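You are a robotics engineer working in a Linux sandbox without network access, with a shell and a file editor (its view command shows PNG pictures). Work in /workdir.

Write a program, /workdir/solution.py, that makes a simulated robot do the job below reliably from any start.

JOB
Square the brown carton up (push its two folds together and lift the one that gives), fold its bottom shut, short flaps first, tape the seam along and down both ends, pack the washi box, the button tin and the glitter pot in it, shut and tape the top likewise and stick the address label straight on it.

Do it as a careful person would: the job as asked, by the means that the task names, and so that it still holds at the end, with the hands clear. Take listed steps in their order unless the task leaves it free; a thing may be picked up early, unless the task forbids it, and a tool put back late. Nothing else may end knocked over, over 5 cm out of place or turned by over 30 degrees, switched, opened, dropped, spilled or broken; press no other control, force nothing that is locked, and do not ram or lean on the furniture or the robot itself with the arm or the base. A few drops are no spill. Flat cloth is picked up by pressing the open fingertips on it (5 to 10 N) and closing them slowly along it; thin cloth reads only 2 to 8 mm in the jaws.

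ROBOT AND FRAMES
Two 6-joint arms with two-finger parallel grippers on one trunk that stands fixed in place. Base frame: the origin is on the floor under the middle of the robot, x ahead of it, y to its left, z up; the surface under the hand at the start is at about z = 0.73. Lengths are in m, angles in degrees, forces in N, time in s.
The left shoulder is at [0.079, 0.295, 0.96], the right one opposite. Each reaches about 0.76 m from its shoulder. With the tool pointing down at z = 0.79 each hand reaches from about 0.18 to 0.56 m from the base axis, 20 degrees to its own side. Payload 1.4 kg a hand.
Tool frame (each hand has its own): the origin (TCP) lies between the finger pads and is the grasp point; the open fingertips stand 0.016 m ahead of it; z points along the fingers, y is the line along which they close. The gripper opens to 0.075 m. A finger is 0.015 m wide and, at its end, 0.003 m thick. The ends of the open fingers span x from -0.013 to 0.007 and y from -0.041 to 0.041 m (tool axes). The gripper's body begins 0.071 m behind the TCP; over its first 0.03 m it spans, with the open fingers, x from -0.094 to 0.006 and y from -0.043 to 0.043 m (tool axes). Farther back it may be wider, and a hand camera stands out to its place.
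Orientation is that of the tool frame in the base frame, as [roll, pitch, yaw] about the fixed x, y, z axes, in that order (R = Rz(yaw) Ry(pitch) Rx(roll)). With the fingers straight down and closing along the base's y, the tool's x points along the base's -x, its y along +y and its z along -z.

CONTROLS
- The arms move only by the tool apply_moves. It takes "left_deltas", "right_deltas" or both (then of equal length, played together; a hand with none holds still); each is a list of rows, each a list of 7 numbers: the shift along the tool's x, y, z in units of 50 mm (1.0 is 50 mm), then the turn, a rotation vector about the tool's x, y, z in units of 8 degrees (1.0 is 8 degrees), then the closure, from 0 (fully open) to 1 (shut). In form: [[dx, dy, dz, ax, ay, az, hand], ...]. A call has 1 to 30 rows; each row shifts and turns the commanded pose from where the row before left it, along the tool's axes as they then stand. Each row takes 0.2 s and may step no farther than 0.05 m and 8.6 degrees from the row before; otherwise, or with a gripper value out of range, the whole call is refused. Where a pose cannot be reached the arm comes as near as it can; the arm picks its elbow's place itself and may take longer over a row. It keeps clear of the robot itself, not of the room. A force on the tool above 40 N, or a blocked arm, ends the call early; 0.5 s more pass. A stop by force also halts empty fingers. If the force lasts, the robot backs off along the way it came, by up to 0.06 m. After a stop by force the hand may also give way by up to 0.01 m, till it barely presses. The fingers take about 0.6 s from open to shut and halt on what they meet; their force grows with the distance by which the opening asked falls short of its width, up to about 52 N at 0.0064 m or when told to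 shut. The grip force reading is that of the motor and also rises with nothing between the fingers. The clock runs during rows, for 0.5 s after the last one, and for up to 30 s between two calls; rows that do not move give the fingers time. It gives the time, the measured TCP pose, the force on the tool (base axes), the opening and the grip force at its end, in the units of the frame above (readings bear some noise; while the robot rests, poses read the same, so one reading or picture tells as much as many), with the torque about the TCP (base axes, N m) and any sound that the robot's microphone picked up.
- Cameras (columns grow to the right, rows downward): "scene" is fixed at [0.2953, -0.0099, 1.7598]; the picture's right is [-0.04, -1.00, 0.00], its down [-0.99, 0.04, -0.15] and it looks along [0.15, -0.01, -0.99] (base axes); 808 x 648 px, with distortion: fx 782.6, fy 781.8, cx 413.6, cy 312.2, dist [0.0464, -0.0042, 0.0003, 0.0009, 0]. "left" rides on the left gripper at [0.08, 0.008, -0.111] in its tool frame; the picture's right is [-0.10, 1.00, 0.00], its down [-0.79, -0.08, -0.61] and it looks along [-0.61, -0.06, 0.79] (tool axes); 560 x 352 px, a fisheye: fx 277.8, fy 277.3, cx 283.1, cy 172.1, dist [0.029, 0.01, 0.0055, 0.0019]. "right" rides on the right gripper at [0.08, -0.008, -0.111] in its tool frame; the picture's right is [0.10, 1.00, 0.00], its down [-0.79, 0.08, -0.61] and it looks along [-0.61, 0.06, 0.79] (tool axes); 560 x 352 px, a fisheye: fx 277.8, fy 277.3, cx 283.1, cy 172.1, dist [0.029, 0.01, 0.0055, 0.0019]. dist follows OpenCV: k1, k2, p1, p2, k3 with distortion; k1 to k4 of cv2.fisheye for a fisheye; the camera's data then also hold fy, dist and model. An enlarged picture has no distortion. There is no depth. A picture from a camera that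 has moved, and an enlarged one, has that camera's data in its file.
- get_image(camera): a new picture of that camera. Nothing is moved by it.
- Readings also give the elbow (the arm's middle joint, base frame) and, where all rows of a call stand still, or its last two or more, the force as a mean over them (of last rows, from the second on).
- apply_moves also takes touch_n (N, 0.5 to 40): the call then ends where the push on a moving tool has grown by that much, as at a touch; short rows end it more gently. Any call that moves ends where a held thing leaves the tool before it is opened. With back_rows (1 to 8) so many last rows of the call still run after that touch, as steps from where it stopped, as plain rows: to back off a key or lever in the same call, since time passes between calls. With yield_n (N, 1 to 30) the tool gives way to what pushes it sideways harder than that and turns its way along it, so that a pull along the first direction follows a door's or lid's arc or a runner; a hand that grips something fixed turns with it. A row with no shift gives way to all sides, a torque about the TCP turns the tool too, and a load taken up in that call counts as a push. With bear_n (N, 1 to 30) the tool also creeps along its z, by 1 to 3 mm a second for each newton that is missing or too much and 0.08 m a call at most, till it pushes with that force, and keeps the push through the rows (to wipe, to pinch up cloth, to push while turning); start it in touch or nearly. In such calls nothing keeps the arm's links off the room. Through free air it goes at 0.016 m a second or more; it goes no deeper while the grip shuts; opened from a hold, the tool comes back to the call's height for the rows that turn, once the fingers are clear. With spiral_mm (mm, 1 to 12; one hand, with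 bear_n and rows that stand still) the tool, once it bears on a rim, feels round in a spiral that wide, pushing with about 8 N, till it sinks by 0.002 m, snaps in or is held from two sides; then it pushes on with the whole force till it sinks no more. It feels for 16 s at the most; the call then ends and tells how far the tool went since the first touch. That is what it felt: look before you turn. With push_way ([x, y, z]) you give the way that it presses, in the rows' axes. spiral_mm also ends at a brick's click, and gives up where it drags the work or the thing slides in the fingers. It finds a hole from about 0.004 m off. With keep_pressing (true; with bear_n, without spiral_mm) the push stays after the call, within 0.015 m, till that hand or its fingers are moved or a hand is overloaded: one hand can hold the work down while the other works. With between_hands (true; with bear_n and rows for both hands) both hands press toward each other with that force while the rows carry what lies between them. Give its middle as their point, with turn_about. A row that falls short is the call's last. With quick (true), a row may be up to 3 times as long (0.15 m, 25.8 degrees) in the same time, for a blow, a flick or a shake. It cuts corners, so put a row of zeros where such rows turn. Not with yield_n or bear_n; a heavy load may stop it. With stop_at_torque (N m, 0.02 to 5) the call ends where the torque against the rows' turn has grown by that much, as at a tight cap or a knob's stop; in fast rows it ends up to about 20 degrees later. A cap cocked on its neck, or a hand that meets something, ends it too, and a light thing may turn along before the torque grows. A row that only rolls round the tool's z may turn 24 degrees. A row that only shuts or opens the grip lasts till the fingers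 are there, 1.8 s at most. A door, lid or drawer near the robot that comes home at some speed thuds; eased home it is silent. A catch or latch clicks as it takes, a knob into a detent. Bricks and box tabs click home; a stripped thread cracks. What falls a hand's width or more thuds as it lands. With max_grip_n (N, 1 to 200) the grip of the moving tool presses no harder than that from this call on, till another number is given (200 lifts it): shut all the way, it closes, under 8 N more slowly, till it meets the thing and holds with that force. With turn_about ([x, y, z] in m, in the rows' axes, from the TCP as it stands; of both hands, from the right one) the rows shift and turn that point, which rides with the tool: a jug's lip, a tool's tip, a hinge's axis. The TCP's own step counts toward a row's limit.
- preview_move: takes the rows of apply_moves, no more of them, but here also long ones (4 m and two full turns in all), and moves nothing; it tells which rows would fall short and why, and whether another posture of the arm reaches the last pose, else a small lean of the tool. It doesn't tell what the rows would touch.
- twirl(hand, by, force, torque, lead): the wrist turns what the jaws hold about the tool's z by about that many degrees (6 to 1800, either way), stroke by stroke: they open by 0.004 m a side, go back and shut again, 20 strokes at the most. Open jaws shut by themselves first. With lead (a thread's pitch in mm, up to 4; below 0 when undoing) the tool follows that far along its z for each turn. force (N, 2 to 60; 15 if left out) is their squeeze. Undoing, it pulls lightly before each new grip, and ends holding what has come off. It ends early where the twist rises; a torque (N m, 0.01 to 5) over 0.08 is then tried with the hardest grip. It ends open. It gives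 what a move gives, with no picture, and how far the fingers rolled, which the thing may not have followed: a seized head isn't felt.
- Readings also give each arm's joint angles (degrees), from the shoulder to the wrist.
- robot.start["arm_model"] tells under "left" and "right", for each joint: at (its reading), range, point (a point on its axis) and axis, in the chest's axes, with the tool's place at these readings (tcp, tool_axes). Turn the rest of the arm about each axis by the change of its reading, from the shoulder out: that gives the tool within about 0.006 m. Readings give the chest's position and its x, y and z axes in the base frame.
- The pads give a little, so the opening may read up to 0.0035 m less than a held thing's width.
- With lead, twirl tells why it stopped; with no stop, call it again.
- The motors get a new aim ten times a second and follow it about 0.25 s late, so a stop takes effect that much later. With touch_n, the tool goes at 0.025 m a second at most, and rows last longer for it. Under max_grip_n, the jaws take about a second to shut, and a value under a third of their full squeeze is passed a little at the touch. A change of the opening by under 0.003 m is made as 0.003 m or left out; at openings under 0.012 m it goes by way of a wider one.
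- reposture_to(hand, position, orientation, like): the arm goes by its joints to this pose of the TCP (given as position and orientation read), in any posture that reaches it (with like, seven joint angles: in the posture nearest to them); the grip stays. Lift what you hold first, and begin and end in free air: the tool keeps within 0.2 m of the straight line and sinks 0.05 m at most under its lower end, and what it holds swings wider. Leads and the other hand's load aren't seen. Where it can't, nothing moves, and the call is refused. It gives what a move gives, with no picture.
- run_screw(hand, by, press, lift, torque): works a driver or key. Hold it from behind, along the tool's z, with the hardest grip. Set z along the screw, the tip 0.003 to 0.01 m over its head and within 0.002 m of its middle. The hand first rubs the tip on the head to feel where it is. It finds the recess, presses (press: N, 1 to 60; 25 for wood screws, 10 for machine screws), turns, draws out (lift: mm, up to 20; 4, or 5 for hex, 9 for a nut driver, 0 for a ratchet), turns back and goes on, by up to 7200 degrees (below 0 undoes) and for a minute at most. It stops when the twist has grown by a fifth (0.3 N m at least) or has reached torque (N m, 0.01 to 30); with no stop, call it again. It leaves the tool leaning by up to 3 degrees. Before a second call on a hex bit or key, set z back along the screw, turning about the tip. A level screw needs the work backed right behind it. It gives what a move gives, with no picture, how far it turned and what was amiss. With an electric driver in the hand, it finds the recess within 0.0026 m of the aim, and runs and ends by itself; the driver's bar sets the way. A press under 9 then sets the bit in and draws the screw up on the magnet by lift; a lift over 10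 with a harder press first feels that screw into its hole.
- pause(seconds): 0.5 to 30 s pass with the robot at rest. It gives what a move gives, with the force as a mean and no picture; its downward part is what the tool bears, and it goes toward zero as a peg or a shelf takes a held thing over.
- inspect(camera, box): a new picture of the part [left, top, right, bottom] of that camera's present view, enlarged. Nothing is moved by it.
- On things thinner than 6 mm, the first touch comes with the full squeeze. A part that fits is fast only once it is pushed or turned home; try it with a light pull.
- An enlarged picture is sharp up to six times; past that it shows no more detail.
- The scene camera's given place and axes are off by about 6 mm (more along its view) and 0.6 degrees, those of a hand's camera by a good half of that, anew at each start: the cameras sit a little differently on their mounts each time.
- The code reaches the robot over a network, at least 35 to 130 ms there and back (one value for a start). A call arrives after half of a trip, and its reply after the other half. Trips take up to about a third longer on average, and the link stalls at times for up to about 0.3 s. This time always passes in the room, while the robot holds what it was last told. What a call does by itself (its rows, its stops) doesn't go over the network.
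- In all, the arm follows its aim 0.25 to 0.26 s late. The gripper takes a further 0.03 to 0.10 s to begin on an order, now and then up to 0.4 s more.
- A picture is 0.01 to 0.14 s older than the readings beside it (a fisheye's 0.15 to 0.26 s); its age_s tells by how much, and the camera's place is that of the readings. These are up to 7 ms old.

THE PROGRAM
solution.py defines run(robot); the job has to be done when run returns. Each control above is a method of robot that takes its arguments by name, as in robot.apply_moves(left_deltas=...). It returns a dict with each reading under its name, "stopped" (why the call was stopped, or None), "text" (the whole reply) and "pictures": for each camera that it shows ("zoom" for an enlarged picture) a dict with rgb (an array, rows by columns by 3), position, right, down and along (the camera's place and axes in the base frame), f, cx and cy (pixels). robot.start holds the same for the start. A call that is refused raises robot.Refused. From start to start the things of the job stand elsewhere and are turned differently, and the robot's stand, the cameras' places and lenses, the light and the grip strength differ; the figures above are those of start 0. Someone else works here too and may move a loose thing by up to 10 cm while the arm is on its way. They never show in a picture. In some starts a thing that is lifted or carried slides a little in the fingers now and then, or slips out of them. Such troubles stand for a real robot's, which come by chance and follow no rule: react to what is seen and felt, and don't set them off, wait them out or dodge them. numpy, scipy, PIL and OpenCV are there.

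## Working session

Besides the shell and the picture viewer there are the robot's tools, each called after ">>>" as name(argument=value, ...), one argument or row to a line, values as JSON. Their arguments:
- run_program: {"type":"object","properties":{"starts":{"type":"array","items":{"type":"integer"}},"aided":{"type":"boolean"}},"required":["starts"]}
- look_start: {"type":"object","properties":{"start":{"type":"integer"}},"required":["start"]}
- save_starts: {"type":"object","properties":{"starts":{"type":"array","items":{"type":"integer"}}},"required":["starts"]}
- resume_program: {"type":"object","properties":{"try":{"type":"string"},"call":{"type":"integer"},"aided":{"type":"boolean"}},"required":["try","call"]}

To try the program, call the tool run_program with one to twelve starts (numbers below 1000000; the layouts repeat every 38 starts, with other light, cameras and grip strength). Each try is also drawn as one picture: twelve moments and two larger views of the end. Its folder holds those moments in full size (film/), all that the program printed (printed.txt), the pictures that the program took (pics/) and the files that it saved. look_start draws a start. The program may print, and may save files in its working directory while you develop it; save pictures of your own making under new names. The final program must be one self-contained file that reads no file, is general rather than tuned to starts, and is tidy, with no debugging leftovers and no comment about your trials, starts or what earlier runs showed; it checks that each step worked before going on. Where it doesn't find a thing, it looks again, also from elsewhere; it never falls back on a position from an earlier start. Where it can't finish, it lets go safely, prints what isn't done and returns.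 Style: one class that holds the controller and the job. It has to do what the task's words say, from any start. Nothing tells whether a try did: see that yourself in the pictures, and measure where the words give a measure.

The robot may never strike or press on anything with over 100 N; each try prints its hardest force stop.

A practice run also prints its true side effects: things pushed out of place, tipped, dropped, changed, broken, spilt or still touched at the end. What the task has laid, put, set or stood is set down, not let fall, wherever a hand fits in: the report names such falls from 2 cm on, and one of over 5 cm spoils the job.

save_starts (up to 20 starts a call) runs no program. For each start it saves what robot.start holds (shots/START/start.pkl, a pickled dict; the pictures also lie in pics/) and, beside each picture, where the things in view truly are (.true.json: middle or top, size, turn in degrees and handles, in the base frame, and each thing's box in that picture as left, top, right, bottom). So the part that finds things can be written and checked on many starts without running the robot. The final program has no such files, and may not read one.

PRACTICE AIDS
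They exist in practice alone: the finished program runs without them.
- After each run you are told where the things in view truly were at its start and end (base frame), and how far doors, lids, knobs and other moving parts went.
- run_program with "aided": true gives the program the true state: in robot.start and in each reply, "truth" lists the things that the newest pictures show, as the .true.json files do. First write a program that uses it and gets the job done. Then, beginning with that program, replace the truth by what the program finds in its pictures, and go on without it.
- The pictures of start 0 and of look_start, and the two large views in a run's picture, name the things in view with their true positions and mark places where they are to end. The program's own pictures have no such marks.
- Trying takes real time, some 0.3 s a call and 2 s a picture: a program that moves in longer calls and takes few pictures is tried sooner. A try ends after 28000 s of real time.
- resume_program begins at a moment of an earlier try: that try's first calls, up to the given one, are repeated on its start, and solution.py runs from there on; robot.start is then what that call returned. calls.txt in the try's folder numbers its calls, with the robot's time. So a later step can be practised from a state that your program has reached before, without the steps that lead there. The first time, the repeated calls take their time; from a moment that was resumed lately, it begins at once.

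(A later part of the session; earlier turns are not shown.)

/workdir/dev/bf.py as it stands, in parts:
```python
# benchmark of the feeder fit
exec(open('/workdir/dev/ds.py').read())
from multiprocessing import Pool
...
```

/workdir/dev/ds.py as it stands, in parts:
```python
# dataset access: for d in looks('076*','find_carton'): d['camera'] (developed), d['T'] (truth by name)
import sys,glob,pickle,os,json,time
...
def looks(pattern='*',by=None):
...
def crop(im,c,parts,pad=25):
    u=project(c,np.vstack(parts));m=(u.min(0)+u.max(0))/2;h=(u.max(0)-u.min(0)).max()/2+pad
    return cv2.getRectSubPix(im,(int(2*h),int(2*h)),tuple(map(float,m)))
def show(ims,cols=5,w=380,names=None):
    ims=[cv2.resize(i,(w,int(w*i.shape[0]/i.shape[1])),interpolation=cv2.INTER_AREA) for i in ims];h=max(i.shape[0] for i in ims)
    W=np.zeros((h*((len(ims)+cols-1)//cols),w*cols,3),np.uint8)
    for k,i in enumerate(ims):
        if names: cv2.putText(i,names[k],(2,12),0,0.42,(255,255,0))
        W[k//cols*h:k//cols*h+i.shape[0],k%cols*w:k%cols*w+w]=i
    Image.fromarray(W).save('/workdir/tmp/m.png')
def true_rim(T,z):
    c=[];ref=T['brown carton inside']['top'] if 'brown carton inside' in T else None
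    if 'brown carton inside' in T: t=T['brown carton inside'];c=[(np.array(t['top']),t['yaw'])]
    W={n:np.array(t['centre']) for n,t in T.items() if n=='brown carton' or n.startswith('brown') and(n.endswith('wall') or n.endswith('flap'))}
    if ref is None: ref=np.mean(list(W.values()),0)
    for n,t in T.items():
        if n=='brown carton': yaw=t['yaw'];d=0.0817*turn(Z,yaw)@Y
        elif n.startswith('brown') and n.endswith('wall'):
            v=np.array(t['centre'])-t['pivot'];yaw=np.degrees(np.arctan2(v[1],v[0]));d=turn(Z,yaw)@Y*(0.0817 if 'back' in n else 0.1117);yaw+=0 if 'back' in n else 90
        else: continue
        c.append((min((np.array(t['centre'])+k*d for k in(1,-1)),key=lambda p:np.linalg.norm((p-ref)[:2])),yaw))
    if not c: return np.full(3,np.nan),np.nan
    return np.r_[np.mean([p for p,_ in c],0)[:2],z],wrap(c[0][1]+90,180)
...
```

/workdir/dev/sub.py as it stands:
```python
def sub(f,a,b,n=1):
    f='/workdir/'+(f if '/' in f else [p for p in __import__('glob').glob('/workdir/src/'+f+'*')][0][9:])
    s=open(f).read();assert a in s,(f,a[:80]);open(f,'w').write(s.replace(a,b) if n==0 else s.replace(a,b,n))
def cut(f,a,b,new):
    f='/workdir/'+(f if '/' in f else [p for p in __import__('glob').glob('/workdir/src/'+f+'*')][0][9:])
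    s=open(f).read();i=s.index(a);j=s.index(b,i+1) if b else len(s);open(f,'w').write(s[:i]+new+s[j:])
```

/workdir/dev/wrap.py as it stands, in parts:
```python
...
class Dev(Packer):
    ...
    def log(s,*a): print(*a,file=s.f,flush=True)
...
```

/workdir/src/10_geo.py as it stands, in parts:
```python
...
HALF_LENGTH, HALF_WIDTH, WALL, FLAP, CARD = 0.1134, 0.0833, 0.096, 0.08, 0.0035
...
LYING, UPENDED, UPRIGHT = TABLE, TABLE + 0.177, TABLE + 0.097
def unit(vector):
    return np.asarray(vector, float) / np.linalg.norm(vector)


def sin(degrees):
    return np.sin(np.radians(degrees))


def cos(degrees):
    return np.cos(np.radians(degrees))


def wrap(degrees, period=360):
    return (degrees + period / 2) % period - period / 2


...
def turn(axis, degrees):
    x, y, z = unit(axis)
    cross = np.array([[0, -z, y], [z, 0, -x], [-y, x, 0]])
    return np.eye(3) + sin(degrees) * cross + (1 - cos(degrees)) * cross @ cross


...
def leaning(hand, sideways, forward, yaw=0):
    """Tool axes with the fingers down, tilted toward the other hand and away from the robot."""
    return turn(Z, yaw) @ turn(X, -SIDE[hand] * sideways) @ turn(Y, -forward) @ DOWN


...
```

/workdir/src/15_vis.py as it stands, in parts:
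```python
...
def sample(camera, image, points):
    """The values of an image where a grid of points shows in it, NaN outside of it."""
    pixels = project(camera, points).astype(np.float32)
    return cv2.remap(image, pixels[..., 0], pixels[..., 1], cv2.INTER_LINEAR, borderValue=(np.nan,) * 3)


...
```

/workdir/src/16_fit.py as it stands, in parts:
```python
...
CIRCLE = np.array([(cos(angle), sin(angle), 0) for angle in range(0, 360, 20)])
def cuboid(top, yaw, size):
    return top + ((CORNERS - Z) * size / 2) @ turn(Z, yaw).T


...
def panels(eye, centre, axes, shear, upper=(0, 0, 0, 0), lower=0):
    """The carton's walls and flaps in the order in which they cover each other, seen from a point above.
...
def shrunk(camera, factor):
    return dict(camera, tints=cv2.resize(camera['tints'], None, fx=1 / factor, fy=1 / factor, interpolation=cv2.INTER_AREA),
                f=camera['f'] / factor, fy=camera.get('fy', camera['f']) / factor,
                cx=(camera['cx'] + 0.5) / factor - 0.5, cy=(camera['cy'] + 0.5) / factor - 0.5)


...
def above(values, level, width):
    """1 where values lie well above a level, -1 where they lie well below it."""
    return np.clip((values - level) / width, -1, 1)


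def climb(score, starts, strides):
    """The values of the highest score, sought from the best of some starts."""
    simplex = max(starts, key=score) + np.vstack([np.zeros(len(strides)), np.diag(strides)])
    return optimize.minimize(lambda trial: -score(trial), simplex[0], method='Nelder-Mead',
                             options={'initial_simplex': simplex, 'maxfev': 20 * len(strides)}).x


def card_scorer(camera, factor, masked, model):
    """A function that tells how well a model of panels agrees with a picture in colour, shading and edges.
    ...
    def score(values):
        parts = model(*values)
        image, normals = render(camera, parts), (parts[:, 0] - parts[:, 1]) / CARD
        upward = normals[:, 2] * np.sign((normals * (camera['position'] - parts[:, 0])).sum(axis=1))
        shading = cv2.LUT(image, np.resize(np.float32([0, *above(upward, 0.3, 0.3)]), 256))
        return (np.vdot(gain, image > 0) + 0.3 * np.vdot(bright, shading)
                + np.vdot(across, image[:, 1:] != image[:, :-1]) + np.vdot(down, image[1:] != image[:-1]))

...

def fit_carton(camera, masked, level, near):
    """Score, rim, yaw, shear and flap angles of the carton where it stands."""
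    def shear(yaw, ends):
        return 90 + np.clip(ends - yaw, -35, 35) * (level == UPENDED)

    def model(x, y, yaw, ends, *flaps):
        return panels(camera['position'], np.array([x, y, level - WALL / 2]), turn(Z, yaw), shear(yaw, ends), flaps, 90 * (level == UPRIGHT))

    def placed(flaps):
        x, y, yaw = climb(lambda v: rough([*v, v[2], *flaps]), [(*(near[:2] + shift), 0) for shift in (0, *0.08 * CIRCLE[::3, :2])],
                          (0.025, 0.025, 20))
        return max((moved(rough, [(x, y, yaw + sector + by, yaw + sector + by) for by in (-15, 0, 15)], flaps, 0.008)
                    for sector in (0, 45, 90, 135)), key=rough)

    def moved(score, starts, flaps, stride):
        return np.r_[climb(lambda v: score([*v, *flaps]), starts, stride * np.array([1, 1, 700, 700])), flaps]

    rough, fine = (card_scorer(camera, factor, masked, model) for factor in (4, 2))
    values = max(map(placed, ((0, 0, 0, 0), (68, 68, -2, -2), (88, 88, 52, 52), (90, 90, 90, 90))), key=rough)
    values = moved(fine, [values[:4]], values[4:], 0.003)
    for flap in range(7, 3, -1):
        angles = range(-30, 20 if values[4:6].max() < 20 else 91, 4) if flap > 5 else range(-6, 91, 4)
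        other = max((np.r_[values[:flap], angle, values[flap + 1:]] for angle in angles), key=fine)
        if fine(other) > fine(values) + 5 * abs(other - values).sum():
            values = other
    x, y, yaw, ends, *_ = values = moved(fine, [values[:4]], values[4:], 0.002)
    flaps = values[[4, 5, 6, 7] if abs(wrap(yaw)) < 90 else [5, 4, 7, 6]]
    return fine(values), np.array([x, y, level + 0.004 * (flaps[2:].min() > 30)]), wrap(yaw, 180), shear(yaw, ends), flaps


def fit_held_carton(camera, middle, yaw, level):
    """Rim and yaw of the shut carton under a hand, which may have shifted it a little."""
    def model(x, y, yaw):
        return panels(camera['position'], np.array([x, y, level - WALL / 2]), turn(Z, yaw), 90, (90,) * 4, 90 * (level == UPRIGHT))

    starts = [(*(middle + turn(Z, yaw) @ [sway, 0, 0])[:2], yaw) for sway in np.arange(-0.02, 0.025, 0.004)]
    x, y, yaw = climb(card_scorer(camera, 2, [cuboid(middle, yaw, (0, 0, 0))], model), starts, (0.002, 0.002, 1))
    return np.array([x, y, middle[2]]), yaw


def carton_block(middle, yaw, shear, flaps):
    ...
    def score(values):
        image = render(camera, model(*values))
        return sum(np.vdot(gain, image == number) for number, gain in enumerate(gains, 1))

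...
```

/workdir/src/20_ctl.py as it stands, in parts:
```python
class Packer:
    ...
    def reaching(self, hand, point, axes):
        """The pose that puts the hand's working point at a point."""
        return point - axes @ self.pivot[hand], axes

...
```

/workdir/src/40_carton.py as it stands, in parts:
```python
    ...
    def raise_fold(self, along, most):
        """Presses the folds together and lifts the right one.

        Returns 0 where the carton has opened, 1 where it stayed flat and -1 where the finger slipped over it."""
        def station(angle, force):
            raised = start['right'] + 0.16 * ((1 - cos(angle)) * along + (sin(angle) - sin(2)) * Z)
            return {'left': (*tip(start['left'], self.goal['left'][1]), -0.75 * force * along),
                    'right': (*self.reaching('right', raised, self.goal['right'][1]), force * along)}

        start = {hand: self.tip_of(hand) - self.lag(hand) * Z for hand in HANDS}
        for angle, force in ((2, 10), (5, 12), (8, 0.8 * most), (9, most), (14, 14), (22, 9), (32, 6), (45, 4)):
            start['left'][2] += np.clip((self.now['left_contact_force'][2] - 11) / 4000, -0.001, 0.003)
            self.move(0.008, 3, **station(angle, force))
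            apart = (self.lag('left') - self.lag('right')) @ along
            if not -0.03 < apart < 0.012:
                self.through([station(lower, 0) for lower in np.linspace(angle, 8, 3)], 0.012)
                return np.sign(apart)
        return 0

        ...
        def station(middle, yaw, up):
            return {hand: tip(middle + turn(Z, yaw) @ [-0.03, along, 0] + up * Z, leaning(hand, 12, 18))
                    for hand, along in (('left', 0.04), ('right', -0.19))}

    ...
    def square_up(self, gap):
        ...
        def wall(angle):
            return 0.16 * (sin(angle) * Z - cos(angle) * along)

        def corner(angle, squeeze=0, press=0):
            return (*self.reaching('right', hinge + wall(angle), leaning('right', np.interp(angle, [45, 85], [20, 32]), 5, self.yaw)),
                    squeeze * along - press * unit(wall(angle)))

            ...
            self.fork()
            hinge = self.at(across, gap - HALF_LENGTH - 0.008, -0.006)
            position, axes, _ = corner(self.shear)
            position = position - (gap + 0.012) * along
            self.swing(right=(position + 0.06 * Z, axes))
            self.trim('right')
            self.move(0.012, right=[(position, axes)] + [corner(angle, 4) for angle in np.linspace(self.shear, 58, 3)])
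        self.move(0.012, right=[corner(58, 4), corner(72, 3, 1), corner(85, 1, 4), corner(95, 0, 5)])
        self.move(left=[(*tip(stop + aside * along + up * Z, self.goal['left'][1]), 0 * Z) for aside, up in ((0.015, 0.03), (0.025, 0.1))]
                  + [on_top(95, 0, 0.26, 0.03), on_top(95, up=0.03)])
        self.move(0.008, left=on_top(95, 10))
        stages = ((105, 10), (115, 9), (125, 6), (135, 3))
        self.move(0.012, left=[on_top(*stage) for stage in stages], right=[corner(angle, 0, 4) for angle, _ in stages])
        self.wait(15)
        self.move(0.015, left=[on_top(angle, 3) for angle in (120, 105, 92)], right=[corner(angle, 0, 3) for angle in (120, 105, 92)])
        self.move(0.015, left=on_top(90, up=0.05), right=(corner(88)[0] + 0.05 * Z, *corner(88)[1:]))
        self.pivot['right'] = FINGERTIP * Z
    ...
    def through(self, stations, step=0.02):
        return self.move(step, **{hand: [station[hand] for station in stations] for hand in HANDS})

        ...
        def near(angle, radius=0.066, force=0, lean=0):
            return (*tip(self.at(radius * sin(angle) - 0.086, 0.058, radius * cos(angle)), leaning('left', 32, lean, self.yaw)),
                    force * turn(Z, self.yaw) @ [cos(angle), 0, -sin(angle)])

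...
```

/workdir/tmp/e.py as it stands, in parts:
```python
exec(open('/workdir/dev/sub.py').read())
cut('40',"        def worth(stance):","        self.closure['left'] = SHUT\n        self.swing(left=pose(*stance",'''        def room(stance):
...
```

View /workdir/tmp/m.png

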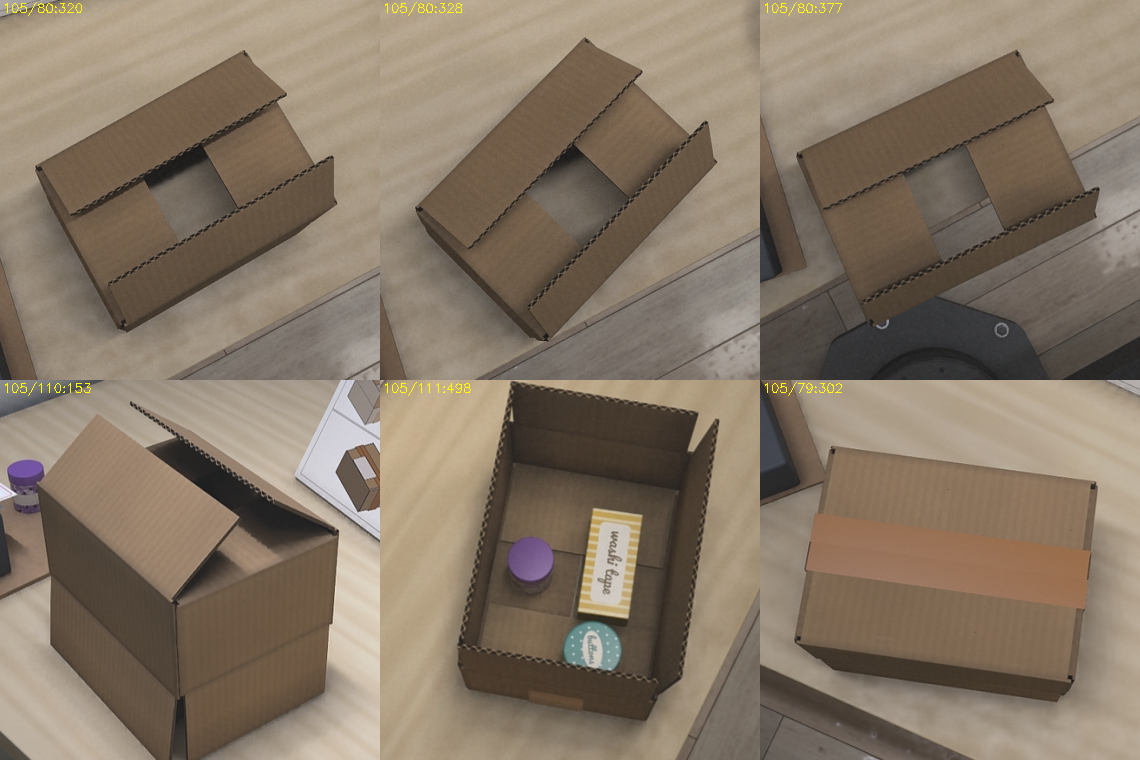

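```bash
cd /workdir && export OMP_NUM_THREADS=1 && cp -r src src_ctx16 && python3 - <<'E'
exec(open('dev/sub.py').read())
cut('16',"def fit_carton(","def fit_held_carton",'''def fit_carton(camera, masked, level, near):
    """Score, rim, yaw, shear and flap angles of the carton where it stands."""
    def shear(yaw, ends):
        return 90 + np.clip(ends - yaw, -35, 35) * (level == UPENDED)

    def model(x, y, yaw, ends, *flaps):
        return panels(camera['position'], np.array([x, y, level - WALL / 2]), turn(Z, yaw), shear(yaw, ends), flaps, 90 * (level == UPRIGHT))

    def fine(values):
        """Adds to the score how far the cut edges of the long flaps lie on dark lines."""
        x, y, yaw, ends, _, _, *angles = values
        edges = [(side * (0.0817 * sin(shear(yaw, ends)) - FLAP * sin(angle)), along, FLAP * cos(angle) + 0.001)
                 for side, angle in zip((-1, 1), angles) for along in np.linspace(-0.09, 0.09, 24)]
        return shapes(values) + 40 * np.nansum(sample(small, lines, np.array([edges]) @ turn(Z, yaw).T + [x, y, level]))

    def placed(flaps):
        x, y, yaw = climb(lambda v: rough([*v, v[2], *flaps]), [(*(near[:2] + shift), 0) for shift in (0, *0.08 * CIRCLE[::3, :2])],
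                          (0.025, 0.025, 20))
        best = max((moved(rough, [(x, y, yaw + sector + by, yaw + sector + by) for by in (-15, 0, 15)], flaps, 0.008)
                    for sector in (0, 45, 90, 135)), key=rough)
        return moved(shapes, [best[:4]], flaps, 0.003)

    def moved(score, starts, flaps, stride):
        return np.r_[climb(lambda v: score([*v, *flaps]), starts, stride * np.array([1, 1, 700, 700])), flaps]

    rough, shapes = (card_scorer(camera, factor, masked, model) for factor in (4, 2))
    small = shrunk(camera, 2)
    lines = cv2.GaussianBlur(np.tanh(cv2.morphologyEx(small['tints'][..., 2], cv2.MORPH_BLACKHAT, np.ones((5, 5))) / 0.3), (0, 0), 1.2)
    values = max(map(placed, ((0, 0, 0, 0), (68, 68, -2, -2), (88, 88, 52, 52), (90, 90, 90, 90))), key=fine)
    for flap in range(7, 3, -1):
        angles = range(-30, 20 if values[4:6].max() < 20 else 91, 2) if flap > 5 else range(-6, 91, 4)
        other = max((np.r_[values[:flap], angle, values[flap + 1:]] for angle in angles), key=fine)
        if fine(other) > fine(values) + 5 * abs(other - values).sum():
            values = other
    leaning_over = np.r_[-FLAP * sin(1) * turn(Z, values[2])[:2, 0], 0, 0, 0, 0, 1, -1] * (values[6:].max() < 20)
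    values = max((values + by * leaning_over for by in range(-8, 9, 2)), key=lambda other: fine(other) - 5 * abs(other[6] - other[7]))
    x, y, yaw, ends, *_ = values = moved(fine, [values[:4]], values[4:], 0.002)
    flaps = values[[4, 5, 6, 7] if abs(wrap(yaw)) < 90 else [5, 4, 7, 6]]
    return shapes(values), np.array([x, y, level + 0.004 * (flaps[2:].min() > 30)]), wrap(yaw, 180), shear(yaw, ends), flaps


''')
E
cat >> dev/bc.py <<'E'
f=np.array([abs(np.sort(r[5][2:])-np.sort(r[6][2:])).max() for r in R]);print('long flaps',np.nanpercentile(f,[50,90,99]))
E
time python3 dev/bc.py "105_*"
```

```text
306 mm [3.043 5.05  8.806] deg [0.405 0.98  1.487]
105/104:173 False 5 -0.8 89 [70. 90. -2. -2.] [73. 74. -1. -4.]
105/104:517 True 2 -0.2 90 [10.  0. 14.  0.] [ 0. -0. -1. -1.]
105/104:739 True 3 0.1 90 [90. 90. -4. 90.] [90. 90. 90. 90.]
105/104:741 True 3 -0.2 90 [90. 90. -4. 90.] [90. 90. 90. 90.]
105/110:153 False 3 0.7 91 [58. 90. 52. 52.] [88. 88. 53. 53.]
105/79:302 False 4 0.7 90 [90. 90. 74. 90.] [90. 90. 90. 90.]
105/80:377 False 3 0.4 90 [78. 90. 90. 46.] [85. 88. 22. 42.]
105/80:396 False 2 0.8 89 [74. 90. 90. 44.] [85. 88. 22. 42.]
105/80:474 False 3 0.6 89 [90. 90. 90. 42.] [85. 88. 21. 42.]
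105/80:514 False 4 -0.7 90 [90. 90. 90. 54.] [86. 88. 20. 50.]
105/80:716 False 4 -0.2 89 [86. 90. 90. 56.] [86. 88. 20. 50.]
105/80:764 False 2 0.3 89 [78. 90. 90. 48.] [86. 88. 20. 44.]
105/80:783 False 3 0.1 89 [90. 90. 90. 46.] [86. 88. 20. 44.]
105/80:845 False 2 0.3 89 [86. 90. 90. 44.] [86. 88. 20. 44.]
105/80:924 False 5 0.2 90 [78. 90. 90. 42.] [85. 88. 19. 41.]
105/80:932 False 2 1.2 88 [70. 90. 90. 42.] [85. 88. 19. 41.]
105/80:971 False 2 0.4 90 [78. 90. 90. 46.] [85. 88. 19. 42.]
105/80:982 False 2 1.4 89 [82. 90. 90. 46.] [85. 88. 19. 42.]
105/80:990 False 3 0.6 88 [90. 90. 90. 44.] [85. 88. 19. 42.]
long flaps [ 1.4    6.5   48.845]
real	5m9.115s
user	9m5.201s
sys	0m2.379s
```

```bash
cd /workdir && export OMP_NUM_THREADS=1 && cat > tmp/v.py <<'E'
exec(open('/workdir/dev/ds.py').read())
ims=[];N=[]
for run,ns in (('105_start80',(474,)),('105_start104',(517,739)),('105_start110',(153,))):
    for d in looks(run,'find_carton'):
        if d['n'] in ns:
            c=d['camera'];I=d['all']['brown carton inside'];lv=UPRIGHT if I['top'][2]<0.745 else UPENDED
            t=true_rim(d['T'],lv);B=[cuboid(t[0],t[1],(0.17,0.23,0.1))]
            ims.append(crop(c['rgb'],c,B,40));N+=[d['name']]*4
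            s=shrunk(c,2);L=s['tints'][...,2]
            g=lambda a:np.repeat((np.clip(a,0,1)*255).astype(np.uint8)[...,None],3,2)
            lines = cv2.GaussianBlur(np.tanh(cv2.morphologyEx(L, cv2.MORPH_BLACKHAT, np.ones((5, 5))) / 0.3), (0, 0), 1.2)
            ims.append(crop(g(lines),s,B,20));ims.append(crop(g(0.5+0.5*above(L,-0.55,0.2)),s,B,20))
            F=c['tints'][...,2].copy();e=np.sqrt(np.maximum(cv2.cornerMinEigenVal(F,7),0));print(c['rgb'].shape,np.percentile(e,[50,90,99,99.9]))
            ims.append(crop(g(e/0.06),c,B,40))
show(ims,4,280,N)
E
python3 tmp/v.py
```

```text
(648, 808, 3) [0.011 0.023 0.164 0.26 ]
(648, 808, 3) [0.007 0.021 0.165 0.232]
(648, 808, 3) [0.006 0.015 0.101 0.222]
(648, 808, 3) [0.006 0.017 0.146 0.293]
```

View /workdir/tmp/m.png

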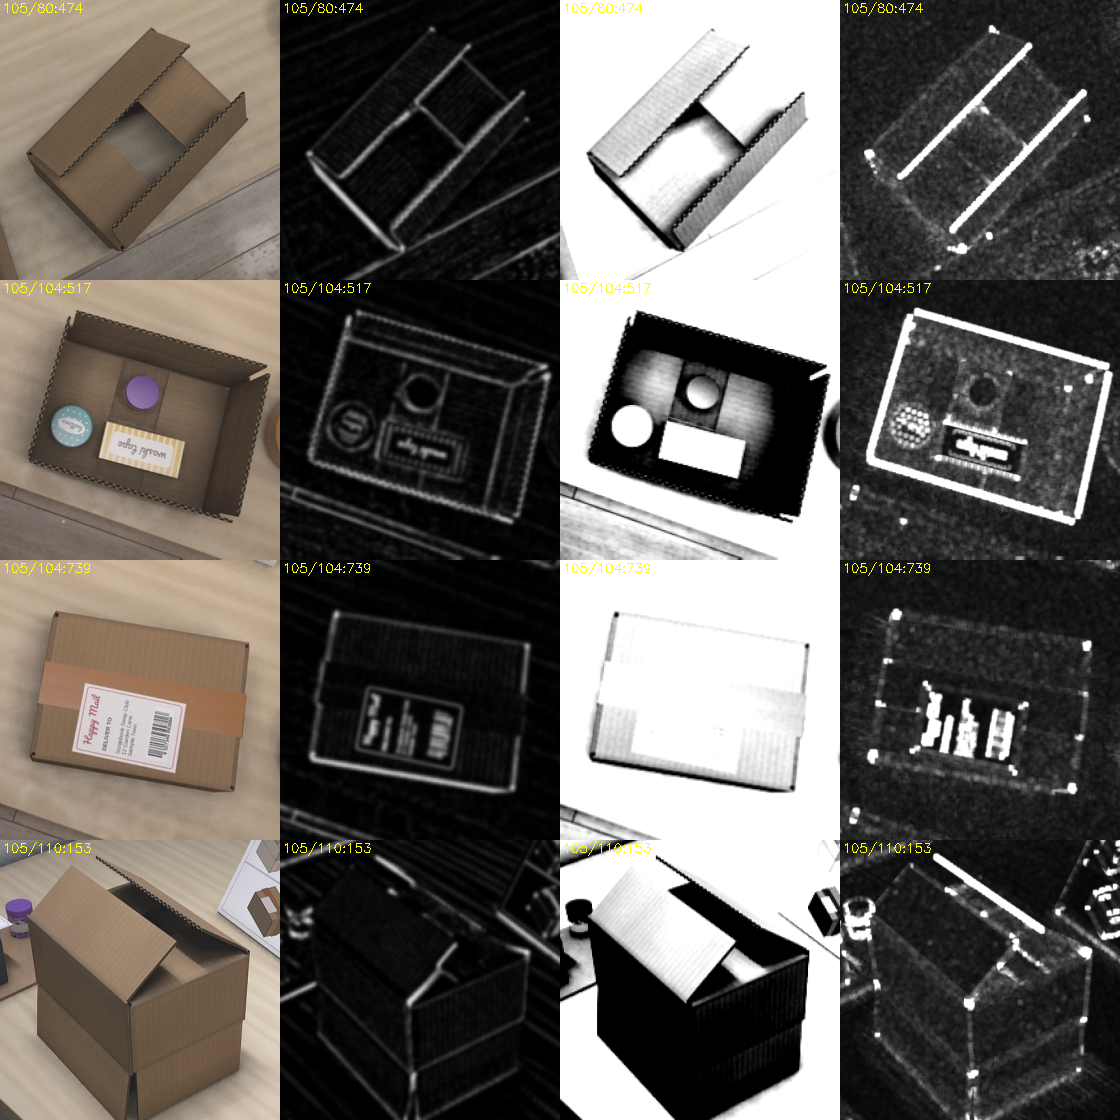

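```bash
cd /workdir && export OMP_NUM_THREADS=1 && python3 - <<'E'
exec(open('dev/sub.py').read())
cut('16',"    def fine(values):","    def placed(flaps)",'''    def fine(values):
        """Adds to the score how far the flaps' free edges lie where the flutes of the card show."""
        boards = model(*values)
        ends = (boards[:, [0, 4]] + boards[:, [1, 5]]) / 2
        ends = ends[(ends[:, 0, 2] > level - 0.02) & (np.linalg.norm(boards[:, 0] - boards[:, 2], axis=1) < WALL - 0.005)]
        return shapes(values) + 90 * np.nansum(sample(camera, flutes, np.linspace(ends[:, 0], ends[:, 1], 20)[1:-1]))

''')
cut('16',"    small = shrunk(camera, 2)\n    lines","    values = max(map(placed","    flutes = cv2.GaussianBlur(np.tanh(cv2.cornerMinEigenVal(camera['tints'][..., 2].copy(), 5) / 0.015), (0, 0), 2.5)\n")
E
time python3 dev/bc.py "105_*"
```

```text
306 mm [3.093 4.908 8.332] deg [0.387 0.916 1.438]
105/104:173 False 5 -0.7 88 [74. 90. -2. -2.] [73. 74. -1. -4.]
105/109:664 True 4 0.3 90 [90. 74. 90. 86.] [90. 90. 90. 90.]
105/109:666 True 4 -0.2 90 [90. 74. 90. 86.] [90. 90. 90. 90.]
105/110:153 False 3 0.6 91 [58. 90. 52. 52.] [88. 88. 53. 53.]
105/110:161 False 2 0.4 90 [54. 90. 52. 52.] [87. 87. 53. 52.]
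105/110:167 False 2 0.6 90 [54. 90. 50. 52.] [87. 87. 53. 52.]
105/110:206 False 3 1.0 90 [50. 90. 52. 48.] [87. 87. 52. 48.]
105/110:241 False 3 1.3 90 [50. 90. 52. 48.] [87. 87. 52. 48.]
105/79:302 False 4 0.6 90 [90. 90. 74. 90.] [90. 90. 90. 90.]
105/79:731 True 3 0.3 90 [70. 58. 90. 90.] [90. 90. 90. 90.]
105/79:733 True 3 0.2 90 [70. 58. 90. 90.] [90. 90. 90. 90.]
105/99:212 False 3 -0.2 91 [54. 86. 90. 90.] [90. 90. 90. 90.]
105/99:246 False 3 0.2 91 [54. 90. 90. 90.] [90. 90. 90. 90.]
long flaps [ 1.3   4.2  10.21]
real	5m26.041s
user	9m29.559s
sys	0m2.396s
```

```bash
cd /workdir && export OMP_NUM_THREADS=1 && python3 - <<'E'
exec(open('dev/sub.py').read())
sub('16',"if flap > 5 else range(-6, 91, 4)","if flap > 5 else range(82 if values[6:].max() > 35 else -6, 91, 4)")
E
(python3 dev/bc.py "09[0-7]_*" 2 > tmp/bc9.txt 2>&1; python3 dev/bc.py "08[5-7]_*" 2 > tmp/bc8.txt 2>&1) > /dev/null 2>&1 &
cd /workdir; dev/sm 105_start103 "." 110 | awk '/stop_fold/{p=1} p' | grep -vE "park|plant|catch_fol|:tr" | cut -c1-100 | sed -n 1,75p
```

```text
 69 106 stop_fold:sw l [382 -71 885] e [-8 6 -5] [2 1 -1] F [-2 2 0] o 0 m 63 
 70 108 stop_fold:mo l [385 -74 755] e [-5 3 -3] [1 1 0] F [0 0 2] o 0 m 58 
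 72 110 stop_fold:sh l [390 -78 748] e [0 -1 0] [0 0 0] F [-4 2 3] o 0 m 58 
 77 116 open_tube:sw r [399 -498 890] e [0 -3 0] [-1 0 -1] F [-6 4 -1] o 0 m 5 
 78 118 open_tube:mo r [396 -494 760] e [-3 1 2] [0 1 0] F [-5 4 0] o 0 m 23 
 80 119 open_tube:sh r [400 -496 745] e [1 0 1] [0 0 0] F [0 0 2] o 0 m 25 
 87 125 open_tube:li r [404 -496 759] e [5 0 -7] [0 -1 0] F [1 0 -2] o 0 m 22 
 wall 2 B [0,0,0,0] T [0,0,0,0] [0.38,-0.183,0.814] -90.0 0
 wall 2 B [0,0,0,0] T [0,0,0,0] [0.38,-0.183,0.813] -90.0 0
 wall 2 B [0,0,0,0] T [0,0,0,0] [0.38,-0.183,0.814] -90.0 0
 wall 2 B [0,0,0,0] T [0,0,0,0] [0.38,-0.183,0.813] -90.0 0
 wall 2 B [0,0,0,0] T [0,0,0,0] [0.381,-0.183,0.814] -89.0 0
106 148 raise_fol:mo l [388 -84 743] e [-1 -3 4] [-1 1 -1] F [-9 23 21] o 0 m 59 
106 148 raise_fol:mo r [409 -445 740] e [9 2 1] [0 -2 0] F [-3 -4 0] o 40 m 32 
 wall 2 B [0,0,0,0] T [0,0,0,0] [0.383,-0.183,0.814] -88.0 0
107 149 raise_fol:mo l [388 -84 744] e [-1 -3 3] [-1 0 -1] F [-4 17 16] o 0 m 59 
107 149 raise_fol:mo r [409 -445 745] e [9 2 -2] [0 -2 0] F [4 -10 -3] o 41 m 30 
 wall 2 B [0,0,0,0] T [0,0,0,0] [0.383,-0.182,0.815] -88.0 1
108 151 raise_fol:mo l [388 -86 746] e [-1 -5 3] [-1 0 -1] F [-3 17 4] o 0 m 59 
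108 151 raise_fol:mo r [412 -442 752] e [12 4 -3] [1 -2 0] F [4 -14 -2] o 41 m 28 
 wall 2 B [0,0,0,0] T [0,0,0,0] [0.384,-0.181,0.817] -88.0 2
109 152 raise_fol:mo l [388 -86 746] e [-1 -6 4] [-1 0 -1] F [-2 20 9] o 0 m 58 
109 152 raise_fol:mo r [415 -440 756] e [15 5 -2] [1 -3 0] F [2 -16 -1] o 41 m 26 
 wall 2 B [0,0,0,0] T [0,0,0,0] [0.385,-0.18,0.818] -87.0 2
110 153 raise_fol:mo l [388 -84 745] e [-1 -4 3] [-1 0 -1] F [-2 11 10] o 0 m 59 
110 153 raise_fol:mo r [414 -440 769] e [14 3 -3] [1 -3 0] F [2 -11 -2] o 41 m 26 
 wall 13 B [0,0,0,0] T [0,0,0,0] [0.385,-0.183,0.814] -87.0 0
111 154 raise_fol:mo l [388 -84 744] e [-1 -3 3] [0 0 -1] F [-2 13 10] o 0 m 59 
111 154 raise_fol:mo r [414 -438 790] e [14 -2 -3] [0 -3 1] F [1 -8 -2] o 40 m 25 
 wall 13 B [0,0,0,0] T [0,0,0,0] [0.385,-0.179,0.819] -87.0 3
112 155 raise_fol:mo l [388 -83 744] e [-1 -2 3] [0 0 -1] F [-4 10 13] o 0 m 59 
112 155 raise_fol:mo r [413 -434 815] e [14 -10 -3] [-2 -3 1] F [4 -12 0] o 40 m 23 
 wall 13 B [0,0,0,0] T [0,0,0,0] [0.385,-0.173,0.826] -87.0 7
113 157 raise_fol:mo l [389 -83 744] e [0 -2 3] [0 0 -1] F [-3 8 11] o 0 m 59 
113 157 raise_fol:mo r [409 -415 843] e [10 -14 -4] [-3 -2 2] F [1 -5 -2] o 40 m 21 
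 wall 33 B [0,0,0,0] T [0,0,0,0] [0.384,-0.178,0.82] -88.0 4
114 160 raise_fol:th l [389 -81 743] e [1 -1 2] [0 0 0] F [-5 6 12] o 0 m 59 
114 160 raise_fol:th r [401 -449 760] e [1 -3 5] [-1 0 0] F [0 1 2] o 40 m 32 
 wall 9 B [0,0,0,0] T [0,0,0,0] [0.381,-0.184,0.813] -89.0 0
 wall 6 B [0,0,0,0] T [0,0,0,0] [0.385,-0.183,0.814] -87.0 0
121 168 raise_fol:mo l [389 -84 745] e [-1 -3 3] [-1 0 -1] F [-6 15 10] o 0 m 59 
121 168 raise_fol:mo r [424 -483 741] e [12 2 1] [0 -3 -1] F [-3 -4 2] o 39 m 25 
 wall 10 B [0,0,0,0] T [0,0,0,0] [0.389,-0.183,0.814] -85.0 0
122 169 raise_fol:mo l [389 -84 745] e [-1 -3 3] [-1 0 -1] F [-6 14 10] o 0 m 59 
122 169 raise_fol:mo r [424 -481 745] e [12 3 -3] [0 -2 -1] F [1 -8 -2] o 39 m 23 
 wall 11 B [0,0,0,0] T [0,0,0,0] [0.389,-0.183,0.814] -85.0 0
123 171 raise_fol:mo l [388 -86 746] e [-1 -5 4] [-1 0 -1] F [-2 17 9] o 0 m 59 
123 171 raise_fol:mo r [425 -476 755] e [13 7 -2] [1 -3 -1] F [5 -18 3] o 39 m 20 
 wall 15 B [0,0,0,0] T [0,0,0,0] [0.389,-0.183,0.814] -85.0 0
124 172 raise_fol:mo l [388 -87 746] e [-1 -6 5] [-1 0 -1] F [-3 21 8] o 0 m 57 
124 172 raise_fol:mo r [428 -473 758] e [15 10 -1] [2 -3 -1] F [-1 -20 4] o 39 m 18 
 wall 16 B [0,0,0,0] T [0,0,0,0] [0.39,-0.183,0.814] -85.0 0
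125 173 raise_fol:mo l [389 -85 745] e [-1 -4 4] [0 0 -1] F [-4 14 11] o 0 m 59 
125 173 raise_fol:mo r [427 -473 772] e [15 7 -1] [2 -3 -1] F [0 -11 1] o 39 m 20 
 wall 22 B [0,0,0,0] T [0,0,0,0] [0.39,-0.184,0.814] -85.0 0
126 174 raise_fol:mo l [389 -84 744] e [0 -3 4] [-1 0 -1] F [-4 12 13] o 0 m 59 
126 174 raise_fol:mo r [423 -465 794] e [11 8 -1] [2 -2 -1] F [2 -7 -1] o 40 m 19 
 wall 30 B [0,0,0,0] T [0,0,0,0] [0.39,-0.184,0.813] -85.0 0
127 176 raise_fol:mo l [390 -84 744] e [0 -3 3] [-1 0 -1] F [-7 13 12] o 0 m 59 
127 176 raise_fol:mo r [420 -454 819] e [9 6 0] [2 -2 0] F [5 -8 0] o 40 m 17 
 wall 36 B [0,0,0,0] T [0,0,0,0] [0.389,-0.182,0.817] -86.0 2
128 177 raise_fol:mo l [390 -83 744] e [0 -2 3] [0 0 -1] F [-4 8 10] o 0 m 59 
128 177 raise_fol:mo r [419 -437 846] e [8 1 -1] [1 -2 0] F [2 -4 -1] o 40 m 15 
 wall 44 B [0,0,0,0] T [0,0,0,0] [0.389,-0.18,0.82] -86.0 3
129 180 square_up:mo r [409 -322 889] e [1 -11 -5] [-3 0 1] F [5 -4 1] o 40 m 23 
 wall 82 B [0,0,0,0] T [0,0,0,0] [0.388,-0.169,0.836] -87.0 11
130 183 square_up:mo l [412 -175 926] e [6 26 -12] [6 -1 0] F [-5 17 2] o 0 m 42 
 wall 135 B [3,0,0,0] T [0,0,2,0] [0.41,-0.296,0.902] -105.0 49
131 185 square_up:mo l [403 -171 882] e [-4 30 -26] [7 2 1] F [0 12 7] o 0 m 54 
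 wall 135 B [9,0,0,-5] T [0,0,2,0] [0.413,-0.304,0.893] -99.0 38
132 188 square_up:mo l [407 -77 843] e [3 25 -19] [6 1 3] F [5 9 -2] o 0 m 63 the left forearm leant
132 188 square_up:mo r [417 -268 843] e [11 -56 -5] [-14 -4 1] F [-2 -25 20] o 39 m 43 the left fore
 wall 135 B [15,0,0,-9] T [0,-1,1,0] [0.409,-0.208,0.862] -97.0 36
133 pause 15
134 206 square_up:mo l [404 -192 897] e [-2 17 -11] [4 1 -1] F [-6 17 3] o 0 m 47 the left forearm l
```

```bash
cd /workdir && cat > dev/sqstat.py <<'E'
import re,glob,sys
for d in sorted(glob.glob('runs/'+sys.argv[1])):
    L=[re.sub(r'\[ +','[',re.sub(r' +',' ',l)).strip() for l in open(d+'/log.txt')]
    out=[];last='';e={}
    for l in L:
        m=re.match(r'(\d+) \d+ (\w+):(\w+) (\w) \[(.*?)\] e \[(.*?)\].*F \[(.*?)\]',l)
        if m:
            last=m.group(2);e[m.group(4)]=int(m.group(6).split()[1]);z=m.group(5).split()[2]
            if last=='catch_fol' and out[-1:]!=['\n  C']: out.append('\n  C')
            if last=='stand_up': break
        m=re.match(r'wall (\d+) .* (\S+) (\d+)$',l)
        if m and last=='raise_fol': out.append(f"{m.group(1)}/{m.group(3)}({e['l']-e['r']})")
        if m and last=='square_up': out.append(f"S{m.group(1)}/{m.group(3)}")
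        if l.startswith('trouble sq'): out.append('TROUBLE')
    print(d[5:],' '.join(out))
E
python3 dev/sqstat.py "105_*"
```

```text
105_start100 
  C 2/0(-3) 4/0(-4) 7/0(-6) 8/0(-7) 13/0(-4) 21/0(-2) 31/0(-1) 45/0(0) S98/0 S97/0 S94/0 S135/0 S98/0 S93/0
105_start103 
  C 2/0(-5) 2/1(-5) 2/2(-9) 2/2(-11) 13/0(-7) 13/3(-1) 13/7(8) 33/4(12) 9/0(2) 
  C 10/0(-5) 11/0(-6) 15/0(-12) 16/0(-16) 22/0(-11) 30/0(-11) 36/2(-9) 44/3(-3) S82/11 S135/49 S135/38 S135/36 S135/42 S135/42 TROUBLE TROUBLE TROUBLE TROUBLE TROUBLE TROUBLE
105_start104 
  C 2/0(3) TROUBLE 
  C 2/0(-3) 2/1(-3) 6/0(-5) 8/0(-7) 13/0(-5) 21/0(-2) 31/0(-1) 44/0(2) S94/1 S96/0 S94/0 S135/0 S94/0 S93/0
105_start106 
  C 2/0(-3) 4/0(-5) 6/0(-6) 8/0(-8) 12/0(-5) 20/0(-2) 31/0(-2) 45/0(-1) S98/1 S98/0 S95/0 S135/0 S96/0 S93/0
105_start109 
  C 2/0(-5) 3/0(-5) 7/0(-7) 8/0(-9) 13/0(-6) 21/0(-3) 32/0(-3) 44/0(-1) S97/1 S97/0 S94/0 S135/0 S97/0 S93/0
105_start110 
  C 2/0(-4) 2/1(-5) 2/2(-7) 8/0(-9) 13/0(-6) 20/0(-3) 30/0(0) 43/0(1) S90/1 S94/0 S91/0 S135/0 S108/0 S93/0
105_start111 
  C 2/0(-4) 2/1(-6) 7/0(-7) 8/0(-10) 13/0(-7) 20/0(-4) 31/0(-2) 44/0(0) S95/1 S94/0 S91/0 S135/0 S98/0 S93/0
105_start79 
  C 2/1(-5) 2/1(-6) 2/2(-8) 2/2(-10) 2/4(-6) 2/7(0) 2/11(9) 2/15(23) 2/0(2) 
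  C 2/1(-5) 2/1(-5) 7/0(-8) 9/0(-11) 13/0(-7) 20/1(-3) 32/0(-3) 45/0(-1) S93/0 S93/0 S92/0 S135/2 S94/0 S93/0
105_start80 
  C 2/0(-3) 2/0(-57) 
  C 2/1(-44) 2/0(-14) 
  C 2/2(-30) 2/0(-13) 
  C 2/1(-56) 2/0(-18) TROUBLE 
  C 2/0(-1) 2/1(-2) 3/2(-5) 8/0(-8) 13/0(-4) 21/0(-1) 32/0(-1) 45/0(-1) S93/1 S94/0 S93/0 S135/0 S105/0 S93/0
105_start99 
  C 2/0(-5) 2/1(-5) 6/0(-8) 7/0(-9) 13/0(-6) 14/3(-1) 14/6(8) 37/2(8) S94/1 S93/0 S90/0 S135/1 S97/0 S93/0
```

```bash
cd /workdir && export OMP_NUM_THREADS=1 && python3 - <<'E'
exec(open('dev/sub.py').read())
sub('40',"(14, 14), (22, 9), (32, 6), (45, 4))","(14, 16), (22, 13), (32, 9), (45, 5))")
sub('40',"""            if not -0.03 < apart < 0.012:
                self.through([station(lower, 0) for lower in np.linspace(angle, 8, 3)], 0.012)
""","""            if apart < -0.03 and angle > 14:
                raise InterruptedError('the finger slipped off the half open carton')
            if not -0.03 < apart < 0.015:
                self.through([station(lower, 0) for lower in np.linspace(angle, 8, 3)], 0.012)
""")
sub('40',"""            return (*self.reaching('right', hinge + wall(angle), leaning('right', np.interp(angle, [45, 85], [20, 32]), 5, self.yaw)),
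                    squeeze * along - press * unit(wall(angle)))""","""            part, lean = (np.interp(angle, [45, 85], ends) for ends in ([1, 0.94], [20, 32]))
            return (*self.reaching('right', hinge + part * wall(angle), leaning('right', lean, 5, self.yaw)),
                    squeeze * along - press * unit(wall(angle)))""")
sub('40',"((0.015, 0.03), (0.025, 0.1))]","((0.015, 0.03), (0.025, 0.09), (0.05, 0.12))]")
E
cat src/50_tape.py
```

```text
    # The tape gun

    def gun_grasp(self, gun, hold, up=0, back=0):
        """The pose that holds the lying gun by its handle. hold gives the tool's axes in those of the gun."""
        return gun.handle + turn(Z, gun.yaw) @ (GUN_GRIP - back * X) + up * Z, turn(Z, gun.yaw) @ hold

    def best_hold(self, *places, back=0):
        """A hold with which the right hand reaches the gun at each of these places, or None."""
        def worth(hold):
            poses = [self.gun_grasp(place, hold, up, back) for place in places for up in (0, 0.08)]
            return min(min(margin('right', *pose), 500 * clearance(*pose, self.others()), 8) for pose in poses)

        leans = (25, 10, 35, -5, -20, -33, -45)[:7 if back else 5]
        hold = max((turn(Y, -lean) @ turn(Z, roll) @ DOWN for roll in (0, 180) for lean in leans), key=worth)
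        return hold if worth(hold) > 0 else None

    def gun_lies_at(self, place):
        return (np.linalg.norm(self.gun.handle - place.handle) < 0.03 and abs(wrap(self.gun.yaw - place.yaw)) < 12
                and self.gun.stance == place.stance)

    def grip_gun(self, hold, back=0, force=200):
        """Closes the fingers on the gun's handle, so far back from the usual spot."""
        expected = self.gun
        self.closure['right'] = OPEN
        self.travel('right', *self.gun_grasp(expected, hold, 0.08, back))
        self.trim('right')
        seen = fit_gun(self.glance('right'), expected)
        self.gun = seen or expected
        if not (seen and self.gun_lies_at(expected)):
            raise InterruptedError('the tape gun is not where it was')
        self.gun_home = self.gun_home or seen
        self.move(0.015, right=[self.gun_grasp(seen, hold, up, back) for up in (0.05, self.gun_rest.handle[2] - seen.handle[2])])
        self.grip(force, right=SHUT)
        if abs(self.now['right_opening'] - HANDLE_WIDTH) > 0.006:
            self.grip(right=OPEN)
            raise InterruptedError('the fingers missed the handle of the tape gun')

    def take_gun(self, hold):
        self.grip_gun(hold)
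        self.hold, self.load['right'] = hold, (hold.T @ (GUN_MIDDLE - GUN_GRIP), GUN_WEIGHT * Z)
        self.shift(0.015, right=0.05 * Z)

    def skim(self, pose):
        """Carries the gun to a pose by the arm's joints, low over the table and without swinging out to the left."""
        outline = (GUN_OUTLINE - GUN_GRIP) @ self.hold
        way = [tool_pose('right', angles) for angles in np.linspace(*(joints('right', *end)[0] for end in (self.goal['right'], pose)), 7)]
        bounds = np.array([(0, position[1] + (outline @ axes[1]).max(), position[2] + (outline @ axes[2]).min()) for position, axes in way])
        wanted = np.linspace(bounds[0], bounds[-1], 7)
        wanted[1:-1, 1] = np.minimum(bounds[1:-1, 1], wanted[:, 1].max() - 0.015)
        self.sag['right'] = 0 * Z, np.eye(3)
        self.move(0.045, 8, right=[(position + shift, axes) for (position, axes), shift in zip(way, wanted - bounds)][1:])

    def lay_gun(self, place):
        self.pivot['right'] = FINGERTIP * Z
        self.skim(self.gun_grasp(place, self.hold, 0.045))
        self.trim('right')
        self.move(0.008, right=self.gun_grasp(place, self.hold, 0.005))
        self.load['right'] = 0 * Z, 0 * Z
        self.move(0.004, 2, right=self.gun_grasp(place, self.hold))
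        self.grip(right=OPEN)
        self.gun, self.hold = place, None
        self.shift(right=0.12 * Z)

    def turn_gun_over(self, hold):
        """Lifts the gun loosely by the end of its handle till it hangs, and lowers it onto its other side."""
        def propped(nose, angle, up=0):
            return self.gun_grasp(self.gun_rest, other, 0.25 * sin(angle) + up, 0.27 * cos(angle) - nose)

        other = CARRYING_HOLD if hold[0, 0] > 0 else TAPING_HOLD
        self.grip_gun(hold, HANDLE_END, 15)
        position, axes = self.goal['right']
        inward = flat(BASE['right'] - position)
        self.move(0.012, right=(position + 0.29 * Z + inward * max(1 - 0.4 / np.linalg.norm(inward), 0), axes))
        self.swing(right=propped(0.05, 90, 0.04))
        self.wait(2)
        self.move(0.01, right=[propped(*stage) for stage in ((0.05, 90), (0.05, 70), (0.05, 50), (0.07, 35), (0.14, 15), (0.205, 0))])
        self.grip(right=OPEN)
        self.gun = self.gun_rest
        self.lift(0.12, 'right')

    def draw_gun(self):
        """Presses on the gun's roll, and tips the gun over where it stands on edge or else draws it into reach."""
        roll, plate = gun_point(self.gun, GUN_ROLL), -gun_axes(self.gun)[:, 2]
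        if abs(plate[2]) < 0.5:
            by = 0.08 * plate * (1 if roll[0] + 0.15 * plate[0] > self.edge and distance(roll + 0.12 * plate, self.things['leaflet']) else -1)
            self.drag('right', roll + ROLL_RADIUS * Z, by, 0, 5)
        else:
            by = np.array([max(0.36 - self.gun.handle[0], self.edge + 0.08 - roll[0]), -0.6 - self.gun.handle[1], 0])
            self.drag('right', roll + 0.025 * Z, by, 0, 16)
        self.gun = self.gun._replace(handle=self.gun.handle + by)

    def bring_gun(self, place):
        """Sees to it that the gun lies at a place, the right way up."""
        def carry():
            if self.gun.stance == 'flat' and (hold := self.best_hold(self.gun, place)) is not None:
                self.take_gun(hold)
                self.lay_gun(place)
            elif self.gun.stance == 'flipped' and (hold := self.best_hold(self.gun, back=HANDLE_END)) is not None:
                self.turn_gun_over(hold)
            else:
                self.draw_gun()

        def there():
            self.find_gun()
            return self.gun_lies_at(place)

        if not there():
            self.insist('moving the tape gun', carry, there, 10)

    def roller_at(self, across, along, up):
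        """The tool pose that puts the middle of the hanging gun's roller at a point by the seam."""
        gun = turn(Z, self.yaw) @ turn(X, 20) @ axes_from(-X, -Z)
        return self.at(across, along, up) + gun @ (GUN_GRIP - ROLLER), gun @ TAPING_HOLD

    def hold_down(self):
        """Presses both long flaps shut under the open left fingers, and looks how far the carton has swayed."""
        axes = slanting('left', 48, -1, self.yaw) @ turn(Z, 180)
        self.closure['left'] = OPEN
        self.swing(left=tip(self.at(0, 0.07, 0.1), axes), right=PARKED['right'])
        self.move(left=tip(self.at(0, 0.07, 0.06), axes))
        self.trim('left')
        self.move(0.008, left=tip(self.at(0, 0.07, 0.03), axes))
        for force in (20, 25, 30):
            self.move(0.008, left=(*tip(self.at(0, 0.07, 0), axes), -force * Z))
            if self.now['left_contact_force'][2] > 19:
                break
        self.middle, self.yaw = fit_held_carton(self.look(self.middle, 0.45), self.middle, self.yaw, self.level)

    def roller_reading(self):
        """Where the roller is read to be, from the middle of the carton's rim."""
        return (self.tip_of('right') - self.middle) @ turn(Z, self.yaw)

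    def roll(self, along, up, inward=0, down=0, step=0.005):
        """Takes the roller to a point, pushing with these forces, and steers it back toward its track."""
        push = inward * turn(Z, self.yaw) @ Y - down * Z
        self.move(step, right=(*self.roller_at(self.track + self.steer, along, up), push))
        self.steer += 0.4 * (self.track - self.roller_reading()[0]) * (inward > 0)

    def roll_up_end(self):
        """Rolls up the carton's end and over its edge. Returns where along the seam the roller met the end."""
        end = -HALF_LENGTH - ROLLER_RADIUS
        self.skim(self.roller_at(0, end - 0.05, TABLE + 0.05 - self.level))
        self.move(right=self.roller_at(self.track, end - 0.035, -0.058))
        self.trim('right')
        self.steer = -0.003
        self.roll(end, -0.058, 12, step=0.008)
        self.roll(end, -0.024, 12)
        end = self.roller_reading()[1] - 0.011
        for up in np.arange(-0.014, 0.025, 0.006):
            self.roll(end, up, 9)
            if self.roller_reading()[1] > end + 0.028:
                return end
        raise InterruptedError('the roller did not get over the edge')

    def roll_along_seam(self, end):
        """Presses the roller onto the seam, rolls it back nearly to the edge and then on past the middle."""
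        self.steer = 0.007
        self.roll(end + 0.035, self.roller_reading()[2], step=0.012)
        self.roll(end + 0.035, ROLLER_RADIUS - 0.004, 3, 12, 0.008)
        top = np.clip(self.roller_reading()[2], 0, 0.02) - 0.004
        for along in np.arange(0.027, 0.005, -0.005):
            if self.roller_reading()[1] > end + 0.03:
                self.roll(end + along, top, 3, 12)
        for along in np.linspace(end + 0.06, 0.025, 4):
            self.steer -= 0.003
            self.roll(along, top, 3, 12, 0.007)
            if self.lag('right')[2] < -0.012:
                raise InterruptedError('the roller ran off the carton')

    def tape_half(self):
        """Rolls tape up the right end of the carton and along the seam past the middle, then tears it off."""
        self.hold_down()
        self.take_gun(TAPING_HOLD)
        self.pivot['right'] = TAPING_HOLD.T @ (ROLLER - GUN_GRIP)
        self.roll_along_seam(self.roll_up_end())
        self.move(0.015, right=[(*self.roller_at(0, 0.02, 0.04), 0 * Z), self.roller_at(0, -0.02, 0.1)])
        self.move(right=[self.roller_at(0, -HALF_LENGTH - aside, up) for aside, up in (
            (-0.06, 0.045), (0.03, 0.045), (0.062, 0), (0.062, TABLE + 0.05 - self.level))])
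        self.lay_gun(self.gun_rest)
        self.lift(0.1, 'left')

    def half_taped(self):
        """Whether tape runs without a gap up the right end and along the shut seam to its middle."""
        def cover(camera, start, end):
            way = np.arange(start, end, 0.002)
            points = grid(np.arange(-0.06, 0.061, 0.002), np.maximum(way, 0) - HALF_LENGTH, np.minimum(way, 0))
            return tape_cover(camera, self.middle + points @ turn(Z, self.yaw).T)

        scene = self.find_carton()
        side = self.peek('right', self.at(0, -HALF_LENGTH, -0.01), self.at(-0.01, -HALF_LENGTH - 0.16, 0.11))
        return cover(side, -0.036, 0.026) > 0.92 and max(cover(camera, 0.015, HALF_LENGTH) for camera in (side, scene)) > 0.95
```

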